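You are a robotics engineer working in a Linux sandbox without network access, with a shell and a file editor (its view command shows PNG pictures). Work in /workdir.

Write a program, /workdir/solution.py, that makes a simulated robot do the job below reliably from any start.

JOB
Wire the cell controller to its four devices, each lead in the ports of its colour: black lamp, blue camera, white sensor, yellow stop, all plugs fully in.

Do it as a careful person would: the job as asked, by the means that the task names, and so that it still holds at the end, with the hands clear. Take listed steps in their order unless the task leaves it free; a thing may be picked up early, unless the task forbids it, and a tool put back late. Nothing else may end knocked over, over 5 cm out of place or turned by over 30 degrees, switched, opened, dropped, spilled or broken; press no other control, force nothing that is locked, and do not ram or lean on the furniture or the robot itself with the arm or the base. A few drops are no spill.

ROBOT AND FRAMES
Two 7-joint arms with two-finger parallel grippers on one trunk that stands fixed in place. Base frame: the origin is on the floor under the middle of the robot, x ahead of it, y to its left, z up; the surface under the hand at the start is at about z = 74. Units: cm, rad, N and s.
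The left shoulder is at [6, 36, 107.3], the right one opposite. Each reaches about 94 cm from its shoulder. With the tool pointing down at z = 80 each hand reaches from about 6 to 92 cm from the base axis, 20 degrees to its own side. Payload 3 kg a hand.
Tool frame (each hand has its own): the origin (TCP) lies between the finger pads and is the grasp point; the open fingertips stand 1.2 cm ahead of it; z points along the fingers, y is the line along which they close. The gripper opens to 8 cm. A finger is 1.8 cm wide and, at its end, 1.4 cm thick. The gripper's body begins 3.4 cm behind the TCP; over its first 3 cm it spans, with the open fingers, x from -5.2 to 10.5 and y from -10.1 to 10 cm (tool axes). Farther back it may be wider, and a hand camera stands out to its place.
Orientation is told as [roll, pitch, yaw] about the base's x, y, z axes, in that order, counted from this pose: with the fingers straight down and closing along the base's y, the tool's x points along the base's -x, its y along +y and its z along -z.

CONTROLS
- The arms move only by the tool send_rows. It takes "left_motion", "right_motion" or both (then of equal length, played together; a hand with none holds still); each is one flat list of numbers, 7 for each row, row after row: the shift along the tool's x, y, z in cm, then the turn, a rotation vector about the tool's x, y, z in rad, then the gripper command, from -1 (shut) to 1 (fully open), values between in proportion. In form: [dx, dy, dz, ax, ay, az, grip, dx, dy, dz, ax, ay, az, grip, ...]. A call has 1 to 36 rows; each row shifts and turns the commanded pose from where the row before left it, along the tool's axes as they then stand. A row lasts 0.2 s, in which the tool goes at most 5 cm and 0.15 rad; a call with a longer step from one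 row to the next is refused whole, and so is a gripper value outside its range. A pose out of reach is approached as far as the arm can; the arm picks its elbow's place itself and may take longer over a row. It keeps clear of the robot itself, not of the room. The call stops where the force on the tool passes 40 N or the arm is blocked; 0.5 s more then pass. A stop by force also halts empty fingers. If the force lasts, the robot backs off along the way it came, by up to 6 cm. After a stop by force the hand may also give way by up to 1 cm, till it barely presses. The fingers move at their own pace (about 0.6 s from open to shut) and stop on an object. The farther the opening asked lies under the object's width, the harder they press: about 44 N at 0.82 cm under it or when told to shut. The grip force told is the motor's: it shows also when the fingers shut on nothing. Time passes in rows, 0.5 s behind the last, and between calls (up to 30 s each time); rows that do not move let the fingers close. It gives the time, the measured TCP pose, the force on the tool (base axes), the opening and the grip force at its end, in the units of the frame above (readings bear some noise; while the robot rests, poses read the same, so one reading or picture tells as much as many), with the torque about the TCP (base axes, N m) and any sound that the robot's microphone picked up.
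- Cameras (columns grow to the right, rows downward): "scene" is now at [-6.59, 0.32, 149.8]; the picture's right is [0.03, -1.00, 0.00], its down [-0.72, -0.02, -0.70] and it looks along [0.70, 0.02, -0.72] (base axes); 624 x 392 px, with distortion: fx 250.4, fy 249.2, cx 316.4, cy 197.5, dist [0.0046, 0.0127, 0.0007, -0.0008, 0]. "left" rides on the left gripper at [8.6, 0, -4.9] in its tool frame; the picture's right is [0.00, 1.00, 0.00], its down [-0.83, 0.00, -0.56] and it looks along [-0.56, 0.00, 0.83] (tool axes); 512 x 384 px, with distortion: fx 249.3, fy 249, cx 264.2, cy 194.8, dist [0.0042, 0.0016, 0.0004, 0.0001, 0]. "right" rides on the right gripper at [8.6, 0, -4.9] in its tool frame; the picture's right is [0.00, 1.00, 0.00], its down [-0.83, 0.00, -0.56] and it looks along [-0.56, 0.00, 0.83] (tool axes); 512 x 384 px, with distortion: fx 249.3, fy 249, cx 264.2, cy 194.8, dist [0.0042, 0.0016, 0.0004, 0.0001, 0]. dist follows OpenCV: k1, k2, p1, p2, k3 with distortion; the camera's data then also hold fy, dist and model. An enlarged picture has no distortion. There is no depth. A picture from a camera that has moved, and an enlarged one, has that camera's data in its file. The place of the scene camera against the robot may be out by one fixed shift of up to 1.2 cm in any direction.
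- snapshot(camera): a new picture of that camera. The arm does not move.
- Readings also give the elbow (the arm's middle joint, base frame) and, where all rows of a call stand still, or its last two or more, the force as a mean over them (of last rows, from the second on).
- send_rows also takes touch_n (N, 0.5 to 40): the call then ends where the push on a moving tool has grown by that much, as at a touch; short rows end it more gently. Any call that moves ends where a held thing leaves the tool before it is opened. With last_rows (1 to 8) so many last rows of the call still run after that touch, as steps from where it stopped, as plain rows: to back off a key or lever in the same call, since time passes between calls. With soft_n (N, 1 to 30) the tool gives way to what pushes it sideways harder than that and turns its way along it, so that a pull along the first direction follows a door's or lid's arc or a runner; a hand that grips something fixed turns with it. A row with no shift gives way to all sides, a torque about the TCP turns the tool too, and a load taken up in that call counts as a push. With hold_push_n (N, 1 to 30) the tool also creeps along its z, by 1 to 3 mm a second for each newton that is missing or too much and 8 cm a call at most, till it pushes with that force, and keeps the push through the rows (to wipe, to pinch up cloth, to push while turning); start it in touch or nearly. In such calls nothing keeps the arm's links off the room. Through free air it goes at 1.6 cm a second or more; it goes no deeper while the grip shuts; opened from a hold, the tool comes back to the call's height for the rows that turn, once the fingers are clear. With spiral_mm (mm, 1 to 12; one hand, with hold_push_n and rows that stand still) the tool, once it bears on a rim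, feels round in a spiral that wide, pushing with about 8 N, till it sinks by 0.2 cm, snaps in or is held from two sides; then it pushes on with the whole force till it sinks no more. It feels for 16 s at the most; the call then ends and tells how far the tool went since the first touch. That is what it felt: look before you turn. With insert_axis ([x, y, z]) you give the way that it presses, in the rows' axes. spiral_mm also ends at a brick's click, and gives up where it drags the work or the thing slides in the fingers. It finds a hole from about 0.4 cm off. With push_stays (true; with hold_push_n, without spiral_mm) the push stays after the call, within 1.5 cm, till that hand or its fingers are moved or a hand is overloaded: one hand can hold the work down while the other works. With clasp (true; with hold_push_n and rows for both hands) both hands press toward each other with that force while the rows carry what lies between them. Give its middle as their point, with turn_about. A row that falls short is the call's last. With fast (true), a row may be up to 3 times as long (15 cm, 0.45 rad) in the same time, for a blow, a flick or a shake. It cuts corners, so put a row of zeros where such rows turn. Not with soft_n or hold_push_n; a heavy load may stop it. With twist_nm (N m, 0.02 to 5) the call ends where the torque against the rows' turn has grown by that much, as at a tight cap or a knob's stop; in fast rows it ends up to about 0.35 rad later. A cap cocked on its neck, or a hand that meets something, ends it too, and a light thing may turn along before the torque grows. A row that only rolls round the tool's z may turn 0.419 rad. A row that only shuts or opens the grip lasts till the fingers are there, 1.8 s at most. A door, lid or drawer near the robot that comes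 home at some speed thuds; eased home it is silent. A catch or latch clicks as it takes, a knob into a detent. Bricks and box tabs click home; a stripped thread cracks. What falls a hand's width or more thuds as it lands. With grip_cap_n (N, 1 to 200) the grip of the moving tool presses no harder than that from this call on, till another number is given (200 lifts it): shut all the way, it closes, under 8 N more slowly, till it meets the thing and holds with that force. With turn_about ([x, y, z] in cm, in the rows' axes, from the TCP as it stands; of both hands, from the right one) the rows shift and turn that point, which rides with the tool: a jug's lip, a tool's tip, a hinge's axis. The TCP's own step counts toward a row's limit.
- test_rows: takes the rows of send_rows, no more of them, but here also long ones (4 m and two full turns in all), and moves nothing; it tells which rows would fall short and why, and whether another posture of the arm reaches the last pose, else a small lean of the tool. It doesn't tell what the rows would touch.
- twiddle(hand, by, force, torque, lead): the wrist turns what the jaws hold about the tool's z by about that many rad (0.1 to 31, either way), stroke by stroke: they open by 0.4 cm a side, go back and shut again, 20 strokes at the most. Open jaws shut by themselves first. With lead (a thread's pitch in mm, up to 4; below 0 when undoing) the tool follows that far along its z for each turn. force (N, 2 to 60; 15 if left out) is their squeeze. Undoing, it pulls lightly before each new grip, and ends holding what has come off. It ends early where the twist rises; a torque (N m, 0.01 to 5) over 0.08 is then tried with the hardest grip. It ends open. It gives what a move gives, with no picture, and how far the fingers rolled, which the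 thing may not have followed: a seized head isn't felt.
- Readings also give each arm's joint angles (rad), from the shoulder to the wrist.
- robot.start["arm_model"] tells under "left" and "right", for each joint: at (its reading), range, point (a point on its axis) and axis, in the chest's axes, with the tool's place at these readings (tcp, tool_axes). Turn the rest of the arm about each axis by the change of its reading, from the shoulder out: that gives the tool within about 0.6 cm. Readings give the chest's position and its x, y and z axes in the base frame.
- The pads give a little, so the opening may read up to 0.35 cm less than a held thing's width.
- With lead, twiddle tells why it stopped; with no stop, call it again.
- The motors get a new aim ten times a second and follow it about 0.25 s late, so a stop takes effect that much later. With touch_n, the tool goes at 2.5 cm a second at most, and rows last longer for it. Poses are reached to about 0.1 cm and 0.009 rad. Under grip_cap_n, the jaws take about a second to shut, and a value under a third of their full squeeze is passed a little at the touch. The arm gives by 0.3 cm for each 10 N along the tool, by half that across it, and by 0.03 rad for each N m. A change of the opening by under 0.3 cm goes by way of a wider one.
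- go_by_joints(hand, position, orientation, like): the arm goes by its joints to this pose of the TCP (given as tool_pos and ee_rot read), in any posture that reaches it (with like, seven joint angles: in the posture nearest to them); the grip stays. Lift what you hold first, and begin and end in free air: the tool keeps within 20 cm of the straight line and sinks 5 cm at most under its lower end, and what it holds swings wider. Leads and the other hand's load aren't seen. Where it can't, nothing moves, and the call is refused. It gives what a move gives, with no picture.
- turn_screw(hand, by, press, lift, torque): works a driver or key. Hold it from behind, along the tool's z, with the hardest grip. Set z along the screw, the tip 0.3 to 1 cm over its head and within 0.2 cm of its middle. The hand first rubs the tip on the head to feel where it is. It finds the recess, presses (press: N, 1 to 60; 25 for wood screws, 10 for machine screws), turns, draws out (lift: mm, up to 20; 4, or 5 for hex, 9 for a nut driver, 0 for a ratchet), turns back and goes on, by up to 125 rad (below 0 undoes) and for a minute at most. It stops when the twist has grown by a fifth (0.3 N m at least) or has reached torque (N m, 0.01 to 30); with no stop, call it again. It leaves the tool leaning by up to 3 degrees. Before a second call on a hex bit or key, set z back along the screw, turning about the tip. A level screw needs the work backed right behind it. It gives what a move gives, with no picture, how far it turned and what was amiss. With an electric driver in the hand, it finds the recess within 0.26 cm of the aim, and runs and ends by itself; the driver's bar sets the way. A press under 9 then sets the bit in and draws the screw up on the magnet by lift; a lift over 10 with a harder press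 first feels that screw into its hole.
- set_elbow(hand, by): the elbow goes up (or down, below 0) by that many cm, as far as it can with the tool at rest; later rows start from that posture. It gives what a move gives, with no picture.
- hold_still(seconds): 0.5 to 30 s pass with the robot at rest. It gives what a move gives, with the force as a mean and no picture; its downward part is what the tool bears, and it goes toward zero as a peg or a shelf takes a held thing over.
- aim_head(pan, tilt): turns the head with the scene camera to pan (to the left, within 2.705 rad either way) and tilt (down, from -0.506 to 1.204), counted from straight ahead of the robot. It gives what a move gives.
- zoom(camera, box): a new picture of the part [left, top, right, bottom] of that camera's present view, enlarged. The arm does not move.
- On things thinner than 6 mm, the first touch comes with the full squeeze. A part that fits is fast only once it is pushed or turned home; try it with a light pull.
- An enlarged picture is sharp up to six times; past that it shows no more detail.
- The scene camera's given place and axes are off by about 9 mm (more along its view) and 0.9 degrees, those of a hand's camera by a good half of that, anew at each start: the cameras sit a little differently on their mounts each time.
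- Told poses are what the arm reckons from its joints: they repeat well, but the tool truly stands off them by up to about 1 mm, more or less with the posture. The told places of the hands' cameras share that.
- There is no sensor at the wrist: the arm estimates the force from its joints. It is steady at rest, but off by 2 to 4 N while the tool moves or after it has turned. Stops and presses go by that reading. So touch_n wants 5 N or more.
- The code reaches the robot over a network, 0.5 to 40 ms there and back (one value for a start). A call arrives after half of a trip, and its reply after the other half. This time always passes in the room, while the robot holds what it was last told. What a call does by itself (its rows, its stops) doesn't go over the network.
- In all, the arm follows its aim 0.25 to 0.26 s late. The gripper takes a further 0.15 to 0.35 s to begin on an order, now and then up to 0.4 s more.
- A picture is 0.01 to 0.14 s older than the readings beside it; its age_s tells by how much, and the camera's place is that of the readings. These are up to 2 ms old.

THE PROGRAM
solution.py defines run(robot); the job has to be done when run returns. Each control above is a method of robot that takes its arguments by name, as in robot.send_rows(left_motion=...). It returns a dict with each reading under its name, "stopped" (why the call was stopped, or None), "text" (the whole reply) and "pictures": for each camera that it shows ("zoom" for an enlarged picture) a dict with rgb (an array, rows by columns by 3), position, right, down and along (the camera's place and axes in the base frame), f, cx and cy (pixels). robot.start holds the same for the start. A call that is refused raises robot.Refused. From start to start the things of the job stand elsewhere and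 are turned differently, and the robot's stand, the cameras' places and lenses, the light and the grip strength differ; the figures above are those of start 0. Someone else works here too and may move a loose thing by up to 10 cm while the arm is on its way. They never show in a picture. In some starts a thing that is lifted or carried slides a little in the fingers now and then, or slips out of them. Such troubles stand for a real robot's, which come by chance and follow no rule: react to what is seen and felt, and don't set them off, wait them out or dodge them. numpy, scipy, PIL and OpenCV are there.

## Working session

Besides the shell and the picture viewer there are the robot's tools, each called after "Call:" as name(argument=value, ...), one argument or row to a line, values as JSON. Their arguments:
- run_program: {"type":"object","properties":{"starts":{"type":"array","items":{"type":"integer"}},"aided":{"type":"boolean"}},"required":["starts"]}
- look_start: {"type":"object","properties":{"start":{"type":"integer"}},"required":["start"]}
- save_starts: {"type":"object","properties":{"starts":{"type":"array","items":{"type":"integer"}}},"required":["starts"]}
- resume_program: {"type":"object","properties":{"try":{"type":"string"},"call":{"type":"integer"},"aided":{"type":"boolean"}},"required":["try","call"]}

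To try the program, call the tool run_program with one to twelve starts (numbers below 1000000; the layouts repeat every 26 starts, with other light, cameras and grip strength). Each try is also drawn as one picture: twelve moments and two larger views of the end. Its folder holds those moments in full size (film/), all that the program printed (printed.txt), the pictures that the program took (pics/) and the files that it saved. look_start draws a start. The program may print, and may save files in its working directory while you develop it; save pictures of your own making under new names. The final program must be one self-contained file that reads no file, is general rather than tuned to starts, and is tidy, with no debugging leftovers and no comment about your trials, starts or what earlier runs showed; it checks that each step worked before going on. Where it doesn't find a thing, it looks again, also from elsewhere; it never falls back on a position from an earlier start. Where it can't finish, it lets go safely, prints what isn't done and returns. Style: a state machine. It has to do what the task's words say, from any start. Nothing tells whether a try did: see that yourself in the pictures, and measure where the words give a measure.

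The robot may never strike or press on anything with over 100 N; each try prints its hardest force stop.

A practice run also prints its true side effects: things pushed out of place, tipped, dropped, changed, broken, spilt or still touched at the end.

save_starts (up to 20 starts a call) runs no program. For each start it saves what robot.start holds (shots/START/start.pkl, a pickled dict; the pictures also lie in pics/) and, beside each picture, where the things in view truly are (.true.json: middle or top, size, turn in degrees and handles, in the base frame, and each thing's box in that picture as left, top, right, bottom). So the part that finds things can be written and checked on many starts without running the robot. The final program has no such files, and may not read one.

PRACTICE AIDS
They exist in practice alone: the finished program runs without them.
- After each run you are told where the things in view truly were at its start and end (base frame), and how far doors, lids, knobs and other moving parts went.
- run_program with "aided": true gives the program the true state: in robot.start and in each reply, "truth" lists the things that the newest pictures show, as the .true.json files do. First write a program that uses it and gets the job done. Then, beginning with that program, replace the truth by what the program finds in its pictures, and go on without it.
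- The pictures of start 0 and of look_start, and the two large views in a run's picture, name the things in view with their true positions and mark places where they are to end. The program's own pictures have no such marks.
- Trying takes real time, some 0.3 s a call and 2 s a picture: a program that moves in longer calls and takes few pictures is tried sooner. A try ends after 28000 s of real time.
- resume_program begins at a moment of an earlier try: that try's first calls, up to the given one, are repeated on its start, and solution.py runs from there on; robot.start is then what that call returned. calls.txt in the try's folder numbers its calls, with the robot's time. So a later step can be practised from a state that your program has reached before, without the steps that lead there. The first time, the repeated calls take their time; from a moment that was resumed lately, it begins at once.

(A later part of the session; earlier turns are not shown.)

View /workdir/v/a.png

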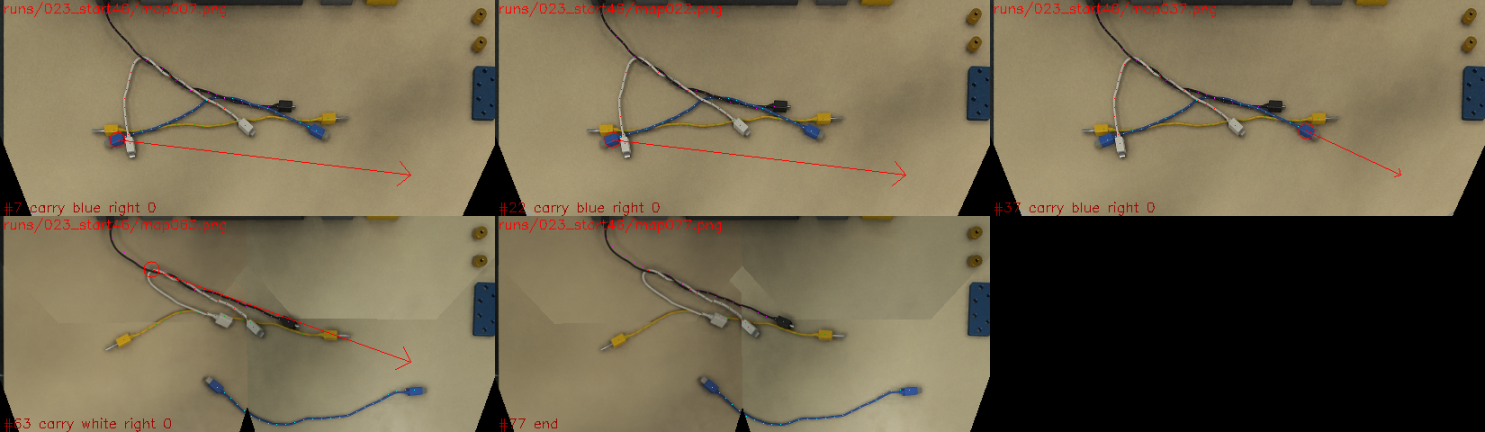

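```bash
cd /workdir && ls && wc -l src/*.py && cat build.sh && cat src/00_head.py src/10_geometry.py
```

```text
build.sh
cam.py
e1.py
e2.py
e3.py
e4.py
e5.py
e6.py
ed.py
exp1.py
exp2.py
last.sh
lg.sh
lib0.py
mont.py
pics
rs.py
runs
shots
sol.py
sol_dev_011.py
solution.py
src
src_011
start0
t1.py
t2.py
t3.py
t4.py
t5.py
t6.py
t7.py
t8.py
t_cal.py
tlib.py
v
   63 src/00_head.py
  117 src/10_geometry.py
  196 src/20_ports.py
  172 src/30_survey.py
   46 src/40_plugs.py
  160 src/50_arms.py
  279 src/60_plan.py
  239 src/70_job.py
  105 src/90_debug.py
 1377 total
#!/bin/bash
cd /workdir; cat src/[0-8]*.py > sol.py
if [ "$1" = final ]; then cp sol.py solution.py; elif [ "$1" = dev ]; then cat sol.py src/9*.py > solution.py; fi
"""Wires the cell controller to its lamp, camera, sensor and stop button.

The job runs as a state machine (class Job). It finds the eight ports and
calibrates the cameras on them, lays the leads out clear of the place where
their loops will hang, and then plugs them in, one plug at a time. The table is
surveyed anew after every step, so a lead that has slipped or was moved is
simply taken up again where it lies. Units: cm, rad, N.
"""
from collections import Counter
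from dataclasses import dataclass, replace
from itertools import chain, combinations, product

import cv2
import numpy as np
from scipy import ndimage
from scipy.optimize import least_squares, minimize
from scipy.sparse import coo_matrix
from scipy.sparse.csgraph import dijkstra
from scipy.spatial import cKDTree
from scipy.spatial.transform import Rotation

HANDS = {"left": 1, "right": -1}
COLOURS = ("black", "blue", "white", "yellow")
UP = np.array([0.0, 0.0, 1.0])
TABLE_Z = 74.0

# Sizes of the parts.
PLUG_HALF = np.array([1.5, 0.85, 0.7])
BOOT_LENGTH = 1.0
TIP_LENGTH = {"black": 1.0, "blue": 1.3, "white": 0.9, "yellow": 3.0}
ROUND_TIPS = ("black", "yellow")
CABLE_RADIUS = 0.28
LEAD_LENGTH = 48.0          # between the middles of the two plug bodies
PORT_HEIGHT = 4.0
LABEL_HALF = (1.6, 1.4)

# The part of the table that is used: how far in front of the devices, and to either side of their middle.
WORK_DEPTH = 44.0
WORK_SIDE = 41.0
LINE_STEP = 0.5
LOOP_DEPTH = 21.0           # a plugged-in lead hangs out this far
LANES = (-38.0, -31.5, -25.0)   # depths at which leads wait for their turn
LANE_LEEWAY = 2.2

# How long to keep trying: steps in all, and moves of one lead.
MOST_STEPS = 80
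MOST_MOVES = 10

# The hands.
GRIP_PITCH = -0.42          # leaning back keeps the hand off the devices
GRIP_OFFSET = np.array([-0.7, 0.0, 1.0])    # from the plug's middle, in its axes
OPENING = 3.0
FINGER_HALF_WIDTH = 0.9
FINGER_THICKNESS = 1.4
FINGER_TIP = 1.2
HOVER = 8.0
SAG = 0.13
PLAIN_POSTURE = [0.0, -0.3, 0.0, 2.3, 0.0, 0.9, 0.0]

# What the gap between the fingers reads when they hold a cable or a plug.
CABLE_GAPS = (0.25, 0.7)
PLUG_GAPS = (1.15, 1.8)
ON_EDGE_GAP = 1.47

# ---------------------------------------------------------------- geometry

def turn(axis, angle):
    return Rotation.from_euler(axis, angle).as_matrix()


def heading(yaw):
    return np.array([np.cos(yaw), np.sin(yaw), 0.0])


def wrap(angle):
    return (angle + np.pi) % (2 * np.pi) - np.pi


def at_height(point, z):
    return np.array([point[0], point[1], z])


FINGERS_DOWN = np.diag([-1.0, 1.0, -1.0])


@dataclass
class View:
    """A picture with the camera that took it; axes holds right, down, along as rows."""
    rgb: np.ndarray
    position: np.ndarray
    axes: np.ndarray
    focal: np.ndarray
    centre: np.ndarray
    dist: np.ndarray

    @classmethod
    def of(cls, picture):
        axes = np.array([picture[k] for k in ("right", "down", "along")], float)
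        dist = picture.get("dist")
        return cls(np.asarray(picture["rgb"], np.float32), np.array(picture["position"], float),
                   Rotation.from_matrix(axes).as_matrix(),
                   np.array([picture["f"], picture.get("fy", picture["f"])], float),
                   np.array([picture["cx"], picture["cy"]], float),
                   np.zeros(5) if dist is None else np.array(dist, float))

    def corrected(self, error):
        """The view with its mounting error (a shift and a turn, in camera axes) taken out."""
        return replace(self, position=self.position + error[:3] @ self.axes,
                       axes=Rotation.from_rotvec(error[3:]).as_matrix().T @ self.axes)

    def project(self, points):
        local = (np.asarray(points) - self.position) @ self.axes.T
        depth = np.maximum(local[..., 2], 0.5)
        x, y = np.clip(local[..., 0] / depth, -3, 3), np.clip(local[..., 1] / depth, -3, 3)
        if self.dist.any():
            k1, k2, p1, p2, k3 = self.dist
            r = x * x + y * y
            x, y = (x * k + 2 * p1 * x * y + p2 * (r + 2 * x * x),
                    y * k + 2 * p2 * x * y + p1 * (r + 2 * y * y))
        return np.stack([x, y], -1) * self.focal + self.centre

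    def shows(self, points):
        pixels = self.project(points)
        return ((pixels >= 1) & (pixels <= np.array(self.rgb.shape[1::-1]) - 2)).all(-1)

    def sample(self, points, image=None):
        """The values of the picture, or of an image made from it, at a 2-D grid of points."""
        return cv2.remap(self.rgb if image is None else image, self.project(points).astype(np.float32),
                         None, cv2.INTER_LINEAR, borderMode=cv2.BORDER_REPLICATE)

    def slide_to(self, point, z):
        """The place at height z that looks the same as the point."""
        way = point - self.position
        return self.position + way * (z - self.position[2]) / way[2]


@dataclass
class Row:
    """The front plane of the devices. Its axes: into the devices, to the left, up from the table."""
    origin: np.ndarray
    yaw: float

    def point(self, depth, side, height):
        return self.origin + np.stack(np.broadcast_arrays(depth, side, height), -1) @ turn("z", self.yaw).T

    def local(self, points):
        return (np.asarray(points) - self.origin) @ turn("z", self.yaw)



@dataclass
class Pose:
    """The place of a plug or a hand. With no angles a plug points ahead, and fingers point down."""
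    position: np.ndarray
    yaw: float = 0.0
    pitch: float = 0.0
    roll: float = 0.0

    @classmethod
    def of(cls, numbers):
        return cls(np.array(numbers[:3], float), *numbers[3:])

    @property
    def numbers(self):
        return np.array([*self.position, self.yaw, self.pitch, self.roll])

    @property
    def frame(self):
        return Rotation.from_euler("ZXY", (self.yaw, self.roll, self.pitch)).as_matrix()

    @property
    def tool_axes(self):
        return self.frame @ FINGERS_DOWN

    def points(self, local):
        return self.position + np.asarray(local) @ self.frame.T

    def shifted(self, shift):
        return replace(self, position=self.position + shift)
```

```bash
cd /workdir && cat src/50_arms.py src/60_plan.py
```

```text
# ---------------------------------------------------------------- arms

class Setback(Exception):
    """A step did not go as it should."""


def between(start, end, count):
    return [Pose.of(numbers) for numbers in np.linspace(start.numbers, end.numbers, count + 1)[1:]]


def row_count(start, end, step, swing):
    change = end.numbers - start.numbers
    return int(np.ceil(max(np.linalg.norm(change[:3]) / step, np.abs(change[3:]).sum() / swing, 1)))


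def rows_along(poses, opening):
    """The flat list of numbers that takes a hand from the first pose through the others."""
    rows = []
    for start, end in zip(poses, poses[1:]):
        rows += [*((end.position - start.position) @ start.tool_axes),
                 *Rotation.from_matrix(start.tool_axes.T @ end.tool_axes).as_rotvec(), opening / 4 - 1]
    return [float(number) for number in rows]


class Arms:
    """The robot's controls in terms of poses. Rows count from the aim, so that is kept track of."""

    def __init__(self, robot):
        self.robot, self.readings = robot, robot.start
        self.aim = {hand: Pose(np.zeros(3)) for hand in HANDS}
        self.aim = {hand: self.pose(hand) for hand in HANDS}
        self.opening = {hand: 8.0 for hand in HANDS}
        self.latched = 0
        self.errors = {camera: np.zeros(6) for camera in (*HANDS, "scene")}
        self.first_views = {camera: View.of(robot.start["pictures"].get(camera)
                                            or robot.snapshot(camera=camera)["pictures"][camera])
                            for camera in self.errors}
        self.first_poses = dict(self.aim)

    def pose(self, hand):
        yaw, roll, pitch = Rotation.from_euler("xyz", self.readings[f"{hand}_ee_rot"]).as_euler("ZXY")
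        near = self.aim[hand].yaw
        return Pose(np.array(self.readings[f"{hand}_tool_pos"], float), near + wrap(yaw - near), pitch, roll)

    def gap(self, hand):
        return self.readings[f"{hand}_finger_gap"]

    def holds(self, hand):
        return self.gap(hand) > self.opening[hand] + 0.08

    def play(self, paths, **options):
        """Takes the hands through their poses, one a row; tells whether they got to the end."""
        for first in range(0, len(next(iter(paths.values()))), 36):
            parts = {hand: path[first:first + 36] for hand, path in paths.items()}
            self.send(parts, **options)
            if not self.readings["stopped"] and not all(map(self.arrived, paths)):
                self.send({hand: part[-1:] * 3 for hand, part in parts.items()})
            if self.readings["stopped"] or not all(map(self.arrived, paths)):
                self.aim.update({hand: self.pose(hand) for hand in paths})
                return False
        return True

    def call(self, control, **arguments):
        """Uses a control, and keeps count of the plugs that were heard to snap in and to pop out."""
        reply = getattr(self.robot, control)(**arguments)
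        heard = str(reply.get("heard"))
        self.latched += heard.count("snap") - heard.count("pop")
        return reply

    def send(self, paths, **options):
        motions = {f"{hand}_motion": rows_along([self.aim[hand]] + path, self.opening[hand]) for hand, path in paths.items()}
        self.readings = self.call("send_rows", **motions, **options)
        self.aim.update({hand: path[-1] for hand, path in paths.items()})

    def unwind(self, hand):
        """Over many moves the shoulder winds toward its stop; this takes it back, with the hand in free air."""
        angles, pose = self.readings[f"{hand}_joint angles"], self.aim[hand]
        if max(abs(angles[0]), abs(angles[2]), 2 * abs(angles[4])) > 0.6:
            self.readings = self.call("go_by_joints", hand=hand, position=pose.position.tolist(),
                                      orientation=Rotation.from_matrix(pose.frame).as_euler("xyz").tolist(), like=PLAIN_POSTURE)
            if not self.arrived(hand):
                self.aim[hand] = self.pose(hand)

    def feel_in(self, hand, way, force, reach):
        """Pushes the held plug that way, feeling round for the hole within reach (mm); tells whether it snapped in."""
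        before = self.latched
        self.send({hand: [self.aim[hand]] * 2}, hold_push_n=force, spiral_mm=reach,
                  insert_axis=(way @ self.aim[hand].tool_axes).tolist())
        self.aim[hand] = self.pose(hand)
        return self.latched > before

    def arrived(self, hand):
        miss = np.abs(self.pose(hand).numbers - self.aim[hand].numbers)
        return miss[:3].max() < 0.8 and miss[3:].max() < 0.06

    def path(self, hand, poses, step=4.0, swing=0.14):
        poses = [self.aim[hand], *poses]
        return [pose for start, end in zip(poses, poses[1:]) for pose in between(start, end, row_count(start, end, step, swing))]

    def try_move(self, hand, *poses, step=4.0, **options):
        return self.play({hand: self.path(hand, poses, step)}, **options)

    def move(self, hand, *poses, step=4.0, **options):
        if not self.try_move(hand, *poses, step=step, **options):
            raise Setback(self.readings["stopped"] or f"the {hand} hand fell short")

    def approach(self, hand, pose, way, **options):
        """Comes to the pose along that way, making up on the last stretch for the arm's friction."""
        near = pose.shifted(-0.6 * way)
        self.move(hand, pose.shifted(-1.5 * way), near, step=1.0, **options)
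        self.move(hand, pose.shifted(near.position - self.pose(hand).position), step=0.3, **options)

    def move_both(self, poses):
        count = max(len(self.path(hand, [pose])) for hand, pose in poses.items())
        if not self.play({hand: between(self.aim[hand], pose, count) + [pose] * 2 for hand, pose in poses.items()}):
            raise Setback(self.readings["stopped"] or "the hands fell short")

    def set_opening(self, hand, opening, **options):
        self.opening[hand] = opening
        self.play({hand: [self.aim[hand]] * 3}, **options)

    def grip_plug(self, hand):
        """Meets the plug gently, so that it doesn't shoot out, and then holds it hard."""
        for force in (10, 200):
            self.set_opening(hand, 0.0, grip_cap_n=force)
        return PLUG_GAPS[0] < self.gap(hand) < PLUG_GAPS[1]

    def grip_cable(self, hand):
        self.set_opening(hand, 0.2)
        return CABLE_GAPS[0] < self.gap(hand) < CABLE_GAPS[1]

    def reaches(self, hand, *poses):
        rows = rows_along([self.aim[hand]] + self.path(hand, poses, 30.0, 0.8), OPENING)
        try:
            return "fall short" not in self.call("test_rows", **{f"{hand}_motion": rows})["text"]
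        except self.robot.Refused:
            return False

    def mount(self, hand):
        """The place and axes of a hand's camera in the hand's frame."""
        view, pose = self.first_views[hand], self.first_poses[hand]
        return (view.position - pose.position) @ pose.frame, view.axes @ pose.frame

    def snapshot(self, camera):
        return View.of(self.call("snapshot", camera=camera)["pictures"][camera]).corrected(self.errors[camera])

    def zoom(self, camera, points):
        """An enlarged view of as much of the points' surroundings as the camera has in sight."""
        view = self.first_views[camera]
        if camera in HANDS:
            (place, axes), pose = self.mount(camera), self.pose(camera)
            view = replace(view, position=pose.points(place), axes=axes @ pose.frame.T)
        size = np.array(view.rgb.shape[1::-1])
        pixels = view.corrected(self.errors[camera]).project(points).reshape(-1, 2)
        half = size / 2 * min((np.ptp(pixels, axis=0) / size).max(), 1)
        middle = np.clip((pixels.min(0) + pixels.max(0)) / 2, half, size - half)
        reply = self.call("zoom", camera=camera, box=[float(edge) for edge in (*(middle - half), *(middle + half))])
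        return View.of(reply["pictures"]["zoom"]).corrected(self.errors[camera])


# ---------------------------------------------------------------- planning

# Corners of a hand in its own frame (ahead, left, up): body, the box on it, camera and fingertips.
HAND_CORNERS = np.array([(x, side * y, z) for side in (-1, 1) for x, y, z in (
    (2.1, 10.2, 3.4), (-2.1, 10.2, 3.4), (5.2, 3.0, 4.5), (-9.5, 2.2, 4.9), (-11.1, 2.2, 7.0), (0.9, 2.9, -1.2))])


def hold_on(plug):
    """The hand's pose that grips a plug."""
    return replace(plug, position=plug.points(GRIP_OFFSET), pitch=plug.pitch + GRIP_PITCH)


def home_pose(port, row):
    """The hand's pose that grips the plug in a port."""
    return hold_on(Pose(port.position - PLUG_HALF[0] * heading(row.yaw), row.yaw))


def over_table(pose, gap):
    """The pose raised or lowered until the fingertips are that far above the table."""
    drop = FINGER_TIP * np.cos(pose.pitch) + FINGER_HALF_WIDTH * abs(np.sin(pose.pitch))
    return replace(pose, position=at_height(pose.position, TABLE_Z + gap + drop))


def handy_yaw(hand, yaw):
    """The same direction within the hand's range: a wrist turns farther inward than outward."""
    return wrap(yaw + 1.2 * HANDS[hand]) - 1.2 * HANDS[hand]


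def patch(pose, along, across):
    """A grid of points on the table under a pose, spanning those two ranges of its axes."""
    grid = product(np.arange(along[0], along[1] + 0.2, 0.4), np.arange(across[0], across[1] + 0.2, 0.4), [0.0])
    return Pose(pose.position, pose.yaw).points(list(grid))


@dataclass
class Hold:
    """A way to take a lead: by the plug at one end, or by the cable some way from that plug."""
    lead: Lead
    end: int
    distance: float
    pose: Pose           # of the plug or the piece of cable
    shallow: bool = False

    @property
    def hand_pose(self):
        if self.distance:
            return over_table(self.pose, 0.22 if self.pose.pitch else 0.13)
        return over_table(hold_on(self.pose), 0.65) if self.shallow else hold_on(self.pose)

    def turned_to(self, yaw):
        return replace(self, pose=replace(self.pose, yaw=yaw))

    def moved_with(self, plug):
        """The same hold once the plug has that pose, with the cable straight behind it."""
        return replace(self, pose=plug.shifted(-self.distance * heading(plug.yaw)))


@dataclass
class Step:
    """What to do next: the state that does it, the hand, and where the hand takes hold and goes."""
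    state: str
    hand: str
    hold: Hold
    poses: list
    port: Port = None
    begun: bool = False

    def repeats(self, other):
        """Whether it starts like an earlier step that got no hold there, or is that step all over again."""
        same_hold = (self.hold.lead.colour == other.hold.lead.colour
                     and np.linalg.norm(self.hold.pose.position - other.hold.pose.position) < 2.5)
        same_way = len(self.poses) == len(other.poses) and np.linalg.norm(self.poses[-1].position - other.poses[-1].position) < 3
        return same_hold and (same_way or not other.begun)


class Planner:
    """Works out the steps worth taking from how the leads lie, the best first."""

    def __init__(self, row, ports, leads, history):
        self.row, self.ports, self.leads, self.history = row, ports, leads, history
        outlines = {lead.colour: self.outline(lead) for lead in leads}
        nowhere = [np.full((1, 2), 1e3)]
        self.others = {colour: cKDTree(np.concatenate(nowhere + [o for c, o in outlines.items() if c != colour]))
                       for colour in outlines}

    @staticmethod
    def outline(lead):
        parts = [lead.line]
        for end in lead.loose_ends:
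            plug = Pose(lead.from_end(end)[0], lead.yaws(end)[0])
            parts += [patch(plug, (-1.2, 1.2), (-0.6, 0.6)), patch(plug, (1.2, 1.2 + TIP_LENGTH[lead.colour]), (0, 0))]
        return np.concatenate(parts)[:, :2]

    def room(self, lead, points):
        """How far the nearest other lead is from these points."""
        return self.others[lead.colour].query(points[..., :2])[0].min(-1) - CABLE_RADIUS

    def depths(self, lead):
        return self.row.local(lead.line)[:, 0]

    def device_gap(self, pose):
        """How far a hand stays from the devices and from the plugs that are in them."""
        depth, side, _ = self.row.local(pose.points(HAND_CORNERS)).T
        beside = [port for port in self.ports
                  if port.filled and side.min() - 2 < self.row.local(port.position)[1] < side.max() + 2]
        return min(-depth.max(), -depth[:4].max() - 7 if beside else np.inf)

    def steps(self):
        """The steps to try; those that have come to nothing before go last."""
        steps = list(self.all_steps())
        return sorted(steps, key=lambda step: sum(map(step.repeats, self.history)) // 2)

    def all_steps(self):
        """A lead that is half in is finished; of the others, all but one go to wait in lanes before that one is begun."""
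        waiting = [lead for lead in self.leads if len(lead.loose_ends) == 2]
        covers = {lead: sum(map(lead.lies_under, self.leads)) for lead in waiting}
        movable = [lead for lead in waiting if self.moves_of(lead) < MOST_MOVES]
        for lead in self.leads:
            if len(lead.loose_ends) == 1:
                for other in filter(lead.lies_under, movable):
                    yield from self.lay_out(other, self.free_lane(other, LANES))
                yield from self.plug_in(lead)
                yield from self.bring_round(lead)
        for lead, other in product(waiting, waiting):
            if lead.lies_under(other) and other.lies_under(lead) and self.moves_of(lead) >= 2:
                yield from self.plug_in(lead)       # the port will hold it while the other is pulled off it
        astray = [lead for lead in movable if not any(self.in_lane(lead, lane) for lane in LANES)]
        if len(astray) > 1:
            for lead in sorted(astray, key=lambda lead: (sum(map(lead.lies_under, astray)), self.depths(lead).min())):
                yield from self.lay_out(lead, self.free_lane(lead, LANES))
        for lead in sorted(waiting, key=lambda lead: (lead not in astray, covers[lead], -self.depths(lead).mean())):
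            tidying = self.lay_out(lead, self.free_lane(lead, np.arange(-LOOP_DEPTH + 2.5, LANES[0] - 2, -1.0)))
            ready = not covers[lead] and all(self.plug_hold(lead, end) for end in lead.loose_ends)
            yield from chain(self.plug_in(lead), tidying) if ready or lead not in movable else chain(tidying, self.plug_in(lead))

    def moves_of(self, lead):
        return sum(step.state == "carry" and step.begun and step.hold.lead.colour == lead.colour for step in self.history)

    def in_lane(self, lead, lane):
        off = np.abs(self.depths(lead) - lane)
        return max(off[0], off[-1], off.max() - 2.5) < LANE_LEEWAY

    def free_lane(self, lead, depths):
        """The first of these depths along which the lead can lie well clear of the others."""
        depths = np.array(depths)
        lanes = self.row.point(depths[:, None], np.arange(-WORK_SIDE + 10, WORK_SIDE - 10), 0.0)
        crowding = (np.maximum(5.5 - self.room(lead, lanes[:, :, None]), 0) ** 2).mean(1)
        return depths[np.argmin(crowding + 0.1 * np.abs(depths - depths[0]))]

    def finger_room(self, lead, plug):
        width = OPENING / 2 + FINGER_THICKNESS
        return self.room(lead, patch(plug, (-2.0, 0.4), (-width, width)))

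    def plug_hold(self, lead, end, shallow=False):
        plug = Pose(at_height(lead.from_end(end)[0], TABLE_Z + PLUG_HALF[2]), wrap(lead.yaws(end)[0]))
        hold = Hold(lead, end, 0.0, plug, shallow)
        return hold if (shallow or self.finger_room(lead, plug) > 0) and self.device_gap(hold.hand_pose) > 0.7 else None

    def cable_hold(self, lead, end):
        width = OPENING / 2 + FINGER_THICKNESS
        for index, (point, yaw) in enumerate(zip(lead.from_end(end), lead.yaws(end))):
            hold = Hold(lead, end, index * LINE_STEP, Pose(point, wrap(yaw)))
            if (4 <= hold.distance <= 18 and self.device_gap(hold.hand_pose) > 0.7
                    and self.room(lead, patch(hold.pose, (-1.2, 1.2), (-width, width))) > 0):
                return hold
        return None

    def holds(self, lead, *ends):
        """The ways to take those ends of the lead, the best first."""
        holds = [hold for end in ends for hold in (self.plug_hold(lead, end) or self.plug_hold(lead, end, shallow=True),
                                                   self.cable_hold(lead, end)) if hold]
        return sorted(holds, key=lambda hold: 10 if hold.shallow else hold.distance)

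    def free_ports(self, lead):
        return [port for port in self.ports if port.colour == lead.colour and not port.filled]

    def outward(self, lead):
        """The side on which the lead's device stands."""
        return np.sign(sum(self.row.local(port.position)[1] for port in self.ports if port.colour == lead.colour))

    def turn_to(self, lead, end, port):
        """How far the plug must turn to face the port so that its cable hangs in a plain loop."""
        yaws, other = lead.yaws(end), lead.ports[1 - end]
        if other is None:
            return wrap(self.row.yaw - yaws[0])
        bend = yaws[0] - yaws[-1] + wrap(yaws[-1] - self.row.yaw - np.pi)
        return np.pi * np.sign(other.position[1] - port.position[1]) - bend

    def plug_in(self, lead):
        """Outer plug first, into the device; then the inner one, into the controller."""
        outward = self.outward(lead)
        ports = sorted(self.free_ports(lead), key=lambda port: -outward * port.position[1])
        ends = sorted(lead.loose_ends, key=lambda end: -outward * lead.from_end(end)[0, 1])
        for end, port in zip(ends, ports):
            hold = self.plug_hold(lead, end)
            if hold:
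                hold.pose.yaw = self.row.yaw - self.turn_to(lead, end, port)
                home = home_pose(port, self.row)
                for hand in sorted(HANDS, key=lambda hand: -outward * HANDS[hand]):
                    yield Step("plug_in", hand, hold, [home.shifted(4 * UP - 9 * heading(self.row.yaw)), home], port)

    def carry(self, hold, plug, turn_by=None):
        """Steps that take a hold to where it lies when the plug has that pose."""
        if turn_by is None:
            turn_by = wrap(plug.yaw - hold.pose.yaw)
        for hand in sorted(HANDS, key=lambda hand: -HANDS[hand] * (hold.pose.position[1] + plug.position[1])):
            for yaw in sorted({hold.pose.yaw, handy_yaw(hand, hold.pose.yaw)}, key=abs):
                yield Step("carry", hand, hold.turned_to(yaw), [hold.moved_with(plug).turned_to(yaw + turn_by).hand_pose])

    def lay_out(self, lead, lane):
        """Steps that bring the lead nearer to lying stretched along the lane at that depth."""
        places = [self.row.local(lead.from_end(end)[0]) for end in (0, 1)]
        ways = (1, -1) if places[0][1] > places[1][1] else (-1, 1)
        if any(map(lead.lies_under, self.leads)):
            yield from self.draw_out(lead, lane, ways)
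        astray = [end for end in (0, 1) if abs(places[end][0] - lane) > LANE_LEEWAY or not self.plug_hold(lead, end)]
        ends = sorted(astray, key=lambda end: -places[end][0]) or sorted((0, 1), key=lambda end: abs(places[end][1]))
        for hold in self.holds(lead, *ends):
            way = ways[hold.end]
            if len(astray) == 2:
                side = np.clip(way * places[hold.end][1], LEAD_LENGTH / 2 - 4, LEAD_LENGTH / 2 + 10)
            else:
                side = np.clip(way * places[1 - hold.end][1] + LEAD_LENGTH + 1.5, LEAD_LENGTH / 2 - 8, WORK_SIDE - 4)
            for yaw in (1.5, 1.15):
                yield from self.carry(hold, Pose(self.row.point(lane, way * side, PLUG_HALF[2]), self.row.yaw + way * yaw))
        for end in reversed(ends):
            yield from self.rake(lead, end)

    def draw_out(self, lead, lane, ways):
        """Steps that pull a lead up and out from under others by one end, and trail it down along the lane."""
        holds = self.holds(lead, 0, 1)
        anchored = next((other for other in self.leads if other.ports[0] and lead.lies_under(other)), None)
        if anchored:
            ways = [-self.outward(anchored)] * 2
            holds.sort(key=lambda hold: hold.end != lead.end_alongside(anchored))
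        for hold in holds:
            way = ways[hold.end]
            plug = Pose(self.row.point(lane, way * (WORK_SIDE - 4), PLUG_HALF[2]), self.row.yaw + way * 1.5)
            above = self.row.point(-LOOP_DEPTH, self.row.local(hold.pose.position)[1] / 2, LEAD_LENGTH - 8 - hold.distance)
            away = [self.row.point(-30.0, way * (WORK_SIDE + 4), LEAD_LENGTH - hold.distance)] if anchored else []
            for hand, (height, side) in product(sorted(HANDS, key=lambda hand: -way * HANDS[hand]), ((4, -7), (0, 3))):
                start = hold.turned_to(handy_yaw(hand, hold.pose.yaw))
                top = self.row.point(lane, way * side, LEAD_LENGTH + height - hold.distance)
                poses = [Pose(above, start.pose.yaw / 2, -0.7), *(Pose(point, plug.yaw, -0.7) for point in (*away, top))]
                yield Step("carry", hand, start, [*poses, hold.moved_with(plug).hand_pose])

    def bring_round(self, lead):
        """Steps that swing the last plug of a lead, at full stretch, to an open place on the side of its port."""
        (end,), (port,) = lead.loose_ends, self.free_ports(lead)
        anchor = at_height(lead.ports[1 - end].position - 8 * heading(self.row.yaw), TABLE_Z + PLUG_HALF[2])
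        way = np.sign(port.position[1] - anchor[1])
        places = [Pose(anchor + (LEAD_LENGTH - 9.5) * heading(yaw), yaw) for yaw in self.row.yaw + way * np.arange(1.7, 2.5, 0.03)]
        plug = max(places, key=lambda place: min(self.finger_room(lead, place), self.device_gap(hold_on(place)), 3.0))
        for hold in self.holds(lead, end):
            whole_turn = None if hold.distance else self.turn_to(lead, end, port) + plug.yaw - self.row.yaw
            yield from self.carry(hold, plug, whole_turn)
            if whole_turn:
                yield from self.carry(hold, plug, whole_turn / 2)
        yield from self.rake(lead, end)

    def rake(self, lead, end):
        """Steps that set the shut fingers down behind the cable and draw it away from the devices."""
        options, back = [], -heading(self.row.yaw)
        for index, (point, yaw) in list(enumerate(zip(lead.from_end(end), lead.yaws(end))))[8:-12:2]:
            slope = min(abs(np.tan(yaw - self.row.yaw + np.pi / 2)), 2.0)
            for behind in (1.5, 1.0, 0.6):
                start = over_table(Pose(point - (behind + FINGER_THICKNESS * slope) * back, self.row.yaw, -0.55), 0.22)
                stroke = max(16 + self.row.local(start.position)[0], 4)
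                if self.device_gap(start) > 0.3:
                    crowded = self.room(lead, patch(start, (-0.6, 0.6), (-1.4, 1.4))) < 0.1
                    sweeps = self.room(lead, patch(start, (-stroke - 2, 0), (-1.4, 1.4))) < 0.1
                    cost = index * LINE_STEP + 12 * slope - 15 * behind + 30 * crowded + 20 * sweeps
                    finish = over_table(Pose(start.position + stroke * back, self.row.yaw, -0.35), 0.22)
                    options.append((cost, Hold(lead, end, index * LINE_STEP, start), finish))
        for _, hold, finish in sorted(options, key=lambda option: option[0])[:1]:
            for hand in sorted(HANDS, key=lambda hand: -HANDS[hand] * hold.pose.position[1]):
                yield Step("rake", hand, hold, [finish])
```

```bash
cd /workdir && cat src/70_job.py src/90_debug.py
```

```text
# ---------------------------------------------------------------- the job

PARKED = {hand: Pose(np.array([50.0, 44.0 * side, 104.0]), pitch=-0.2) for hand, side in HANDS.items()}

# Where a hand's camera looks at the ports from: depth, side, height, and the hand's yaw, pitch, roll.
CALIBRATION_VIEWS = ((-16, 0, 23, 0, 0.05, 0), (-18, -11, 15, 0.6, -0.4, 0.25), (-19, 0, 11, 0, -0.55, 0),
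                     (-18, 11, 15, -0.6, -0.4, -0.25), (-28, 0, 17, 0, -0.45, 0))


class Job:
    """The state machine: each state is a method that does its work and returns the next state."""

    def __init__(self, robot):
        self.robot, self.arms = robot, Arms(robot)
        self.ports, self.row, self.leads = [], None, []
        self.step, self.history, self.pressed = None, [], []
        self.tries = Counter()

    def run(self):
        state = self.find_ports
        while state:
            try:
                state = state()
            except (Setback, self.robot.Refused) as trouble:
                print(f"{state.__name__}: {trouble}")
                self.tries["setback"] += 1
                state = self.put_back if self.tries["setback"] < 2 * MOST_STEPS else self.report

    def find_ports(self):
        views = [self.arms.snapshot(hand) for hand in HANDS]
        self.ports = spot_ports(views)
        for ahead, side in ((55, 18), (55, 30), (50, 12)):
            if len(self.ports) < 6:
                self.arms.move_both({hand: Pose(np.array([ahead, side * way, TABLE_Z + 22]), pitch=-0.1)
                                     for hand, way in HANDS.items()})
                views += [self.arms.snapshot(hand) for hand in HANDS]
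                self.ports = spot_ports(views)
        return self.calibrate_hands if len(self.ports) == 6 and self.tries["calibration"] < 3 else self.report

    def calibrate_hands(self):
        self.tries["calibration"] += 1
        row, shots = row_through([port.position for port in self.ports]), []
        spread = 13 + 3 * self.tries["calibration"]
        for depth, side, height, *angles in CALIBRATION_VIEWS:
            cameras = {hand: Pose(row.point(depth, 5 + side + spread * way, height), *angles) for hand, way in HANDS.items()}
            self.arms.move_both({hand: replace(pose, position=pose.points(-self.arms.mount(hand)[0]))
                                 for hand, pose in cameras.items()})
            shots += [(hand, self.arms.snapshot(hand)) for hand in HANDS]
        result = calibrate(shots, self.ports)
        self.arms.move_both(PARKED)
        if result is None:
            return self.find_ports
        errors, self.ports = result
        self.arms.errors.update(errors)
        self.row = row_through([port.position for port in self.ports])
        return self.calibrate_head

    def calibrate_head(self):
        views = [self.arms.zoom("scene", self.row.point(0.0, np.array(sides), PORT_HEIGHT)) for sides in ((-42, 6), (-6, 42))]
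        error = head_camera_error(views, self.row, self.ports)
        if error is not None:
            self.arms.errors["scene"] = error
        return self.survey

    def head_views(self):
        self.park()
        return [self.arms.zoom("scene", self.row.point(*np.meshgrid((-WORK_DEPTH - 3, 2), (-2 * way, (WORK_SIDE + 3) * way)), 0.0))
                for way in HANDS.values()]

    def hand_views(self):
        views = []
        for depth in (-12, -33):
            cameras = {hand: Pose(self.row.point(depth - 12, 25 * way, 42), pitch=0.1) for hand, way in HANDS.items()}
            self.arms.move_both({hand: replace(pose, position=pose.points(-self.arms.mount(hand)[0]))
                                 for hand, pose in cameras.items()})
            views += [self.arms.zoom(hand, self.row.point(depth - 3, np.array([-2, WORK_SIDE + 14]) * way, 0.0)) for hand, way in HANDS.items()]
        self.park()
        return views

    def survey(self):
        """Finds the leads, with the hands' cameras if the head's doesn't show them all."""
        found = {}
        for look in (self.head_views, self.hand_views)[0 if self.arms.errors["scene"].any() else 1:]:
            table = TableMap(look(), self.row)
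            for colour in COLOURS:
                found[colour] = found.get(colour) or table.lead(colour, list(filter(table.cable_at, self.filled(colour))))
            if all(found.values()):
                break
        for colour in COLOURS:
            if not found[colour] and len(self.filled(colour)) < 2:
                found[colour] = table.part_of_lead(colour, self.filled(colour))
        self.leads = [lead for lead in found.values() if lead]
        for lead, port in product(self.leads, self.ports):
            if port.colour == lead.colour:
                port.filled = port in lead.ports
        return self.check_latches

    def filled(self, *colours):
        return [port for port in self.ports if port.filled and port.colour in colours]

    def check_latches(self):
        """A plug that was heard to pop may still sit in its port: they are pressed in turn till it has snapped in again."""
        self.step = None
        filled = self.filled(*COLOURS)
        doubtful = [port for port in filled if port not in self.pressed]
        if self.arms.latched < len(filled) and doubtful:
            self.pressed.append(min(doubtful, key=lambda port: port.colour != self.history[-1].hold.lead.colour))
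            return self.press_home
        self.arms.latched, self.pressed = len(filled), []
        return self.choose_step

    def press_home(self):
        port, ahead = self.pressed[-1], heading(self.row.yaw)
        hand = max(HANDS, key=lambda hand: HANDS[hand] * port.position[1])
        pose = home_pose(port, self.row).shifted(-0.3 * ahead)
        self.arms.opening[hand] = OPENING
        self.arms.move(hand, pose.shifted(HOVER * pose.frame[:, 2]))
        self.arms.approach(hand, pose, -pose.frame[:, 2], touch_n=10)
        port.filled = self.arms.grip_plug(hand)
        if port.filled:
            self.arms.feel_in(hand, ahead, 20, 2)
        return self.let_go

    def choose_step(self):
        if len(self.history) < MOST_STEPS:
            for step in Planner(self.row, self.ports, self.leads, self.history).steps():
                start = step.hold.hand_pose
                if self.arms.reaches(step.hand, start.shifted(HOVER * UP), start, start.shifted(HOVER * UP), *step.poses):
                    self.step = step
                    self.history.append(step)
                    return self.rake if step.state == "rake" else self.take_hold
        return self.report

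    def rake(self):
        hand, start, (finish,) = self.step.hand, self.step.hold.pose, self.step.poses
        self.arms.opening[hand] = 0.1
        self.arms.move(hand, start.shifted(HOVER * UP - 3 * heading(self.row.yaw)), start.shifted(2.5 * UP - heading(self.row.yaw)))
        self.arms.approach(hand, start, -UP, touch_n=15)
        self.arms.move(hand, finish, finish.shifted(HOVER * UP + heading(self.row.yaw)), step=1.5)
        return self.survey

    def take_hold(self):
        hand, hold = self.step.hand, self.step.hold
        self.arms.opening[hand] = OPENING
        self.arms.move(hand, hold.hand_pose.shifted(HOVER * UP), hold.hand_pose.shifted(HOVER * UP))
        if not hold.distance:
            view = self.arms.zoom(hand, hold.pose.points([(0, -5, 0), (0, 5, 0)]))
            plug = fit_plug(view, hold.lead.colour, hold.pose)
            if plug is None:
                raise Setback(f"the {hold.lead.colour} plug isn't where it was seen")
            hold.pose = plug
        self.arms.move(hand, hold.hand_pose.shifted(2.5 * UP))
        self.arms.approach(hand, hold.hand_pose, -UP, touch_n=15)
        self.step.begun = self.arms.grip_cable(hand) if hold.distance else self.arms.grip_plug(hand)
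        if not self.step.begun:
            self.arms.set_opening(hand, OPENING)
            raise Setback(f"the fingers did not shut on the {hold.lead.colour} lead alone")
        return getattr(self, self.step.state)

    def lifted(self):
        pose = self.arms.aim[self.step.hand]
        return pose.shifted(HOVER * UP - 2 * heading(pose.yaw))

    def set_down(self, pose):
        self.arms.move(self.step.hand, pose.shifted(HOVER * UP - 2 * heading(pose.yaw)), pose.shifted(1.5 * UP), step=2.5)
        self.arms.try_move(self.step.hand, pose.shifted(0.45 * UP), step=0.4, touch_n=10)

    def carry(self):
        *way, goal = self.step.poses
        self.arms.move(self.step.hand, self.lifted(), *way, step=2.0)
        self.set_down(goal)
        return self.let_go

    def plug_in(self):
        hand, port, (way_in, home) = self.step.hand, self.step.port, self.step.poses
        ahead, on_edge = heading(self.row.yaw), self.arms.gap(hand) < ON_EDGE_GAP
        if on_edge and port.colour not in ROUND_TIPS:
            return self.tip_over
        plug_height = TABLE_Z + PLUG_HALF[1 if on_edge else 2]
        home = replace(home, position=at_height(home.position, port.position[2] + SAG + self.arms.pose(hand).position[2] - plug_height))
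        before = home.shifted(-(TIP_LENGTH[port.colour] + 0.6) * ahead)
        self.arms.move(hand, self.lifted(), way_in, before.shifted(-2.5 * ahead), step=2.5)
        self.arms.approach(hand, before, ahead, touch_n=15)
        if not (self.arms.feel_in(hand, ahead, 20, 7) or self.arms.holds(hand) and self.arms.feel_in(hand, ahead, 28, 4)):
            raise Setback(f"the {port.colour} plug did not snap in")
        port.filled = True
        return self.let_go

    def tip_over(self):
        """A flat plug that lies on its edge doesn't fit its port: it is rolled over and let go."""
        self.tries["tip over"] += 1
        roll = 0.75 * (-1) ** self.tries["tip over"]
        pose = replace(self.lifted(), roll=roll)
        pose = pose.shifted(-max(self.row.local(pose.points(HAND_CORNERS))[:, 0].max() + 8, 0) * heading(self.row.yaw))
        self.arms.move(self.step.hand, self.lifted(), replace(pose, roll=0.0), pose,
                       pose.shifted((TABLE_Z + 2 - pose.points(HAND_CORNERS)[:, 2].min()) * UP), step=2.0)
        return self.let_go

    def put_back(self):
        """Lays what the hand still holds down where it was taken from."""
        if self.step and self.step.state != "rake" and self.arms.holds(self.step.hand):
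            pose = self.arms.aim[self.step.hand]
            clear = pose.shifted(-max(self.row.local(pose.position)[0] + 8, 0) * heading(self.row.yaw))
            try:
                self.arms.move(self.step.hand, clear, over_table(clear, HOVER), step=1.5)
                self.set_down(self.step.hold.hand_pose)
            except Setback as trouble:
                print(f"put_back: {trouble}")
        return self.let_go

    def let_go(self):
        for hand in HANDS:
            pose = self.arms.aim[hand]
            if pose.position[2] < TABLE_Z + 2 * HOVER:
                self.arms.set_opening(hand, OPENING)
                self.arms.move(hand, pose.shifted(HOVER * pose.frame[:, 2]), step=2.0)
        return self.survey if self.row else self.find_ports

    def park(self):
        away = {hand: pose for hand, pose in PARKED.items() if not np.allclose(self.arms.aim[hand].numbers, pose.numbers)}
        if away:
            self.arms.move_both(away)
        for hand in away:
            self.arms.unwind(hand)

    def report(self):
        missing = [port.colour for port in self.ports if not port.filled]
        if self.row is None:
            print("Not done: the ports were not found, so no lead is plugged in.")
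        elif missing:
            print(f"Not done: these plugs are not in their ports: {', '.join(missing)}.")
        else:
            print("All eight plugs are in.")


def run(robot):
    Job(robot).run()


# ======== development only
import pickle, time, re
np.set_printoptions(precision=2, suppress=True, linewidth=200)
class Spy:
    def __init__(s, robot):
        s._r = robot; s.start = robot.start; s.Refused = robot.Refused; s.truth = robot.start.get('truth'); s.n = 0; s.t = 0
    def __getattr__(s, name):
        f = getattr(s._r, name)
        def g(**k):
            r = f(**k); s.n += 1
            if r.get('pictures'): s.truth = r.get('truth')
            s.t = r.get('time', s.t)
            if name == 'go_by_joints': LOG('  fit [ unwind', JOB.arms.readings[k['hand'] + '_joint angles'], r[k['hand'] + '_joint angles'], r['time'] - JOB.arms.readings['time'], r['stopped'])
            if name == 'test_rows' and 'short' in r['text']: LOG('     no reach', r['text'][:130].replace(' would fall short', '').replace('(1 is at the shoulder)', ''))
            if name == 'send_rows' and (r.get('stopped') or r.get('heard') or 'hold_push_n' in k) and not ('hold_push_n' in k and r.get('heard') == 'snap') and not (k.get('touch_n') == 10 and 'as much as was asked' in str(r.get('stopped'))):
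                h = 'left' if 'left_motion' in k else 'right'
                ex = {a: v for a, v in r.items() if not a.startswith(('left_', 'right_', 'chest', 'head')) and not a.startswith(('left ', 'right ', 'stop')) and a not in ('text', 'time', 'stopped', 'truth', 'pictures')}
                LOG('     #%d' % s.n, re.sub(r'stopped in |\(\w+ hand\): |the force on the tool ', '', str(r.get('stopped')))[:45], ex, r[h + '_tool_pos'], r[h + '_force'])
            return r
        return g
_log = open('log.txt', 'w')
def LOG(*a):
    _log.write(' '.join(map(str, a)) + '\n'); _log.flush()
_print = print
def print(*a): LOG('!!', *a); _print(*[str(x)[:100] for x in a])
def true_plug(colour, near):
    c = [t for t in (SPY.truth or []) if t['name'] == colour + ' plug']
    if not c: return None
    t = min(c, key=lambda t: np.linalg.norm(t['centre'] - near))
    return t
def small(v): return dict(v.__dict__, rgb=v.rgb.astype(np.uint8))
def dump(name, **k): pickle.dump(dict(k, truth=SPY.truth), open('%03d_%s.pkl' % (SPY.n, name), 'wb'))
COL = {'black': (255, 0, 255), 'blue': (0, 255, 255), 'white': (255, 0, 0), 'yellow': (0, 160, 0)}
_TM = TableMap
class TableMap(_TM):
    def __init__(s, views, row):
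        super().__init__(views, row); global LASTMAP; LASTMAP = s
        dump('map', views=[small(v) for v in views], row=(row.origin, row.yaw), ports=[p.__dict__ for p in JOB.ports])
def draw_map(job, step):
    m = LASTMAP; im = np.ascontiguousarray(np.clip(m.rgb[::-1, ::-1], 0, 255).astype(np.uint8))
    def P(p):
        d, s, _ = m.row.local(p); return (int(round((m.side.max() - s) / m.PIXEL)), int(round((m.depth.max() - d) / m.PIXEL)))
    for l in job.leads:
        for p in l.line[::4]: cv2.circle(im, P(p), 0, COL[l.colour], 1)
    if step:
        a, b = step.hold.pose.position, step.poses[-1].position
        cv2.circle(im, P(a), 9, (255, 0, 0), 1); cv2.arrowedLine(im, P(a), P(b), (255, 0, 0), 1, tipLength=.06)
    cv2.putText(im, '#%d %s' % (SPY.n, '%s %s %s %.0f' % (step.state, step.hold.lead.colour, step.hand, step.hold.distance) if step else 'end'), (3, im.shape[0] - 5), 0, .5, (160, 0, 0), 1)
    cv2.imwrite('map%03d.png' % SPY.n, im[..., ::-1])
_fit = fit_plug
def fit_plug(view, colour, guess):
    t = time.process_time(); p = _fit(view, colour, guess)
    dump('hover', view=small(view), colour=colour, guess=guess.numbers, fit=p and p.numbers)
    tr = true_plug(colour, guess.position); e = ''
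    if tr and p:
        y = np.radians(tr['yaw'] + 90); e = 'err %s' % np.r_[(p.position - tr['centre'] + heading(y) * (TIP_LENGTH[colour] - 1) / 2) @ turn('z', y), wrap(p.yaw - y)]
    LOG('     fit', p and p.numbers, 'moved', p and (p.numbers - guess.numbers)[[0, 1, 3]], e, '%.1fs' % (time.process_time() - t))
    return p
_feel = Arms.feel_in
def feel_in(s, h, way, force, reach):
    r = _feel(s, h, way, force, reach)
    port = JOB.step.port if JOB.step else JOB.pressed[-1]
    LOG('     %s' % ('SNAP' if r else 'NO SNAP'), s.pose(h).position - home_pose(port, JOB.row).position, s.gap(h))
    return r
Arms.feel_in = feel_in
_arr = Arms.arrived
def arrived(s, h):
    r = _arr(s, h)
    if not r: LOG('     #%d miss' % SPY.n, s.pose(h).numbers - s.aim[h].numbers, s.readings[h + '_joint angles'], re.findall(r'joint [\d, ]+ at its end', s.readings['text']))
    return r
Arms.arrived = arrived
_so = Arms.set_opening
def set_opening(s, h, o, **k):
    _so(s, h, o, **k)
    if o < 1 and k.get('grip_cap_n') != 10 and not (1.56 < s.gap(h) < 1.69 or .33 < s.gap(h) < .45 and o): LOG('     gap', s.gap(h), 'z', s.pose(h).position[2])
Arms.set_opening = set_opening
def wrapstate(name):
    f = getattr(Job, name)
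    def g(s):
        r = f(s)
        if name == 'choose_step':
            st = s.step if r.__name__ in ('rake', 'take_hold') else None
            draw_map(s, st)
            if st: LOG('#%d t=%.0f' % (SPY.n, SPY.t), st.state + '^' * (len(st.poses) > 2), st.hold.lead.colour, st.hand, 'd=%.1f' % st.hold.distance, 'shallow' * st.hold.shallow, st.hold.pose.numbers[[0, 1, 3]], '->', st.poses[-1].numbers[[0, 1, 3]], ' '.join('%s<%s' % (l.colour[2], ''.join(c.colour[2] for c in s.leads if l.lies_under(c))) for l in s.leads if any(map(l.lies_under, s.leads)) and l.loose_ends).translate(str.maketrans('auil', 'KBWY')), '' if len(s.leads) == 4 else 'ONLY %s' % [l.colour for l in s.leads])
        if name == 'calibrate_head':
            LOG('errors', s.arms.errors); LOG('ports', np.array(sorted([p.position for p in s.ports], key=lambda p: p[1])).T)
        if name in ('press_home', 'tip_over'): LOG('#%d' % SPY.n, name)
        if name == 'survey':
            pickle.dump(dict(errors=s.arms.errors, ports=[p.__dict__ for p in s.ports], n=SPY.n), open('%03d_state.pkl' % SPY.n, 'wb'))
        return r
    g.__name__ = name; setattr(Job, name, g)
for n in ('choose_step', 'calibrate_head', 'survey', 'press_home', 'tip_over'): wrapstate(n)
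RESUME = None
MOST_STEPS = 36
def run(robot):
    global SPY, JOB
    SPY = Spy(robot); JOB = Job(SPY)
    if RESUME:
        JOB.arms.errors = {k: np.array(v) for k, v in RESUME['errors'].items()}
        JOB.ports = [Port(**dict(p, position=np.array(p['position']))) for p in RESUME['ports']]
        JOB.row = row_through([p.position for p in JOB.ports]); JOB.find_ports = JOB.let_go; JOB.arms.latched = sum(p.filled for p in JOB.ports)
    JOB.run()
    _print('steps', len(JOB.history), 'setbacks', JOB.tries['setback'])
```

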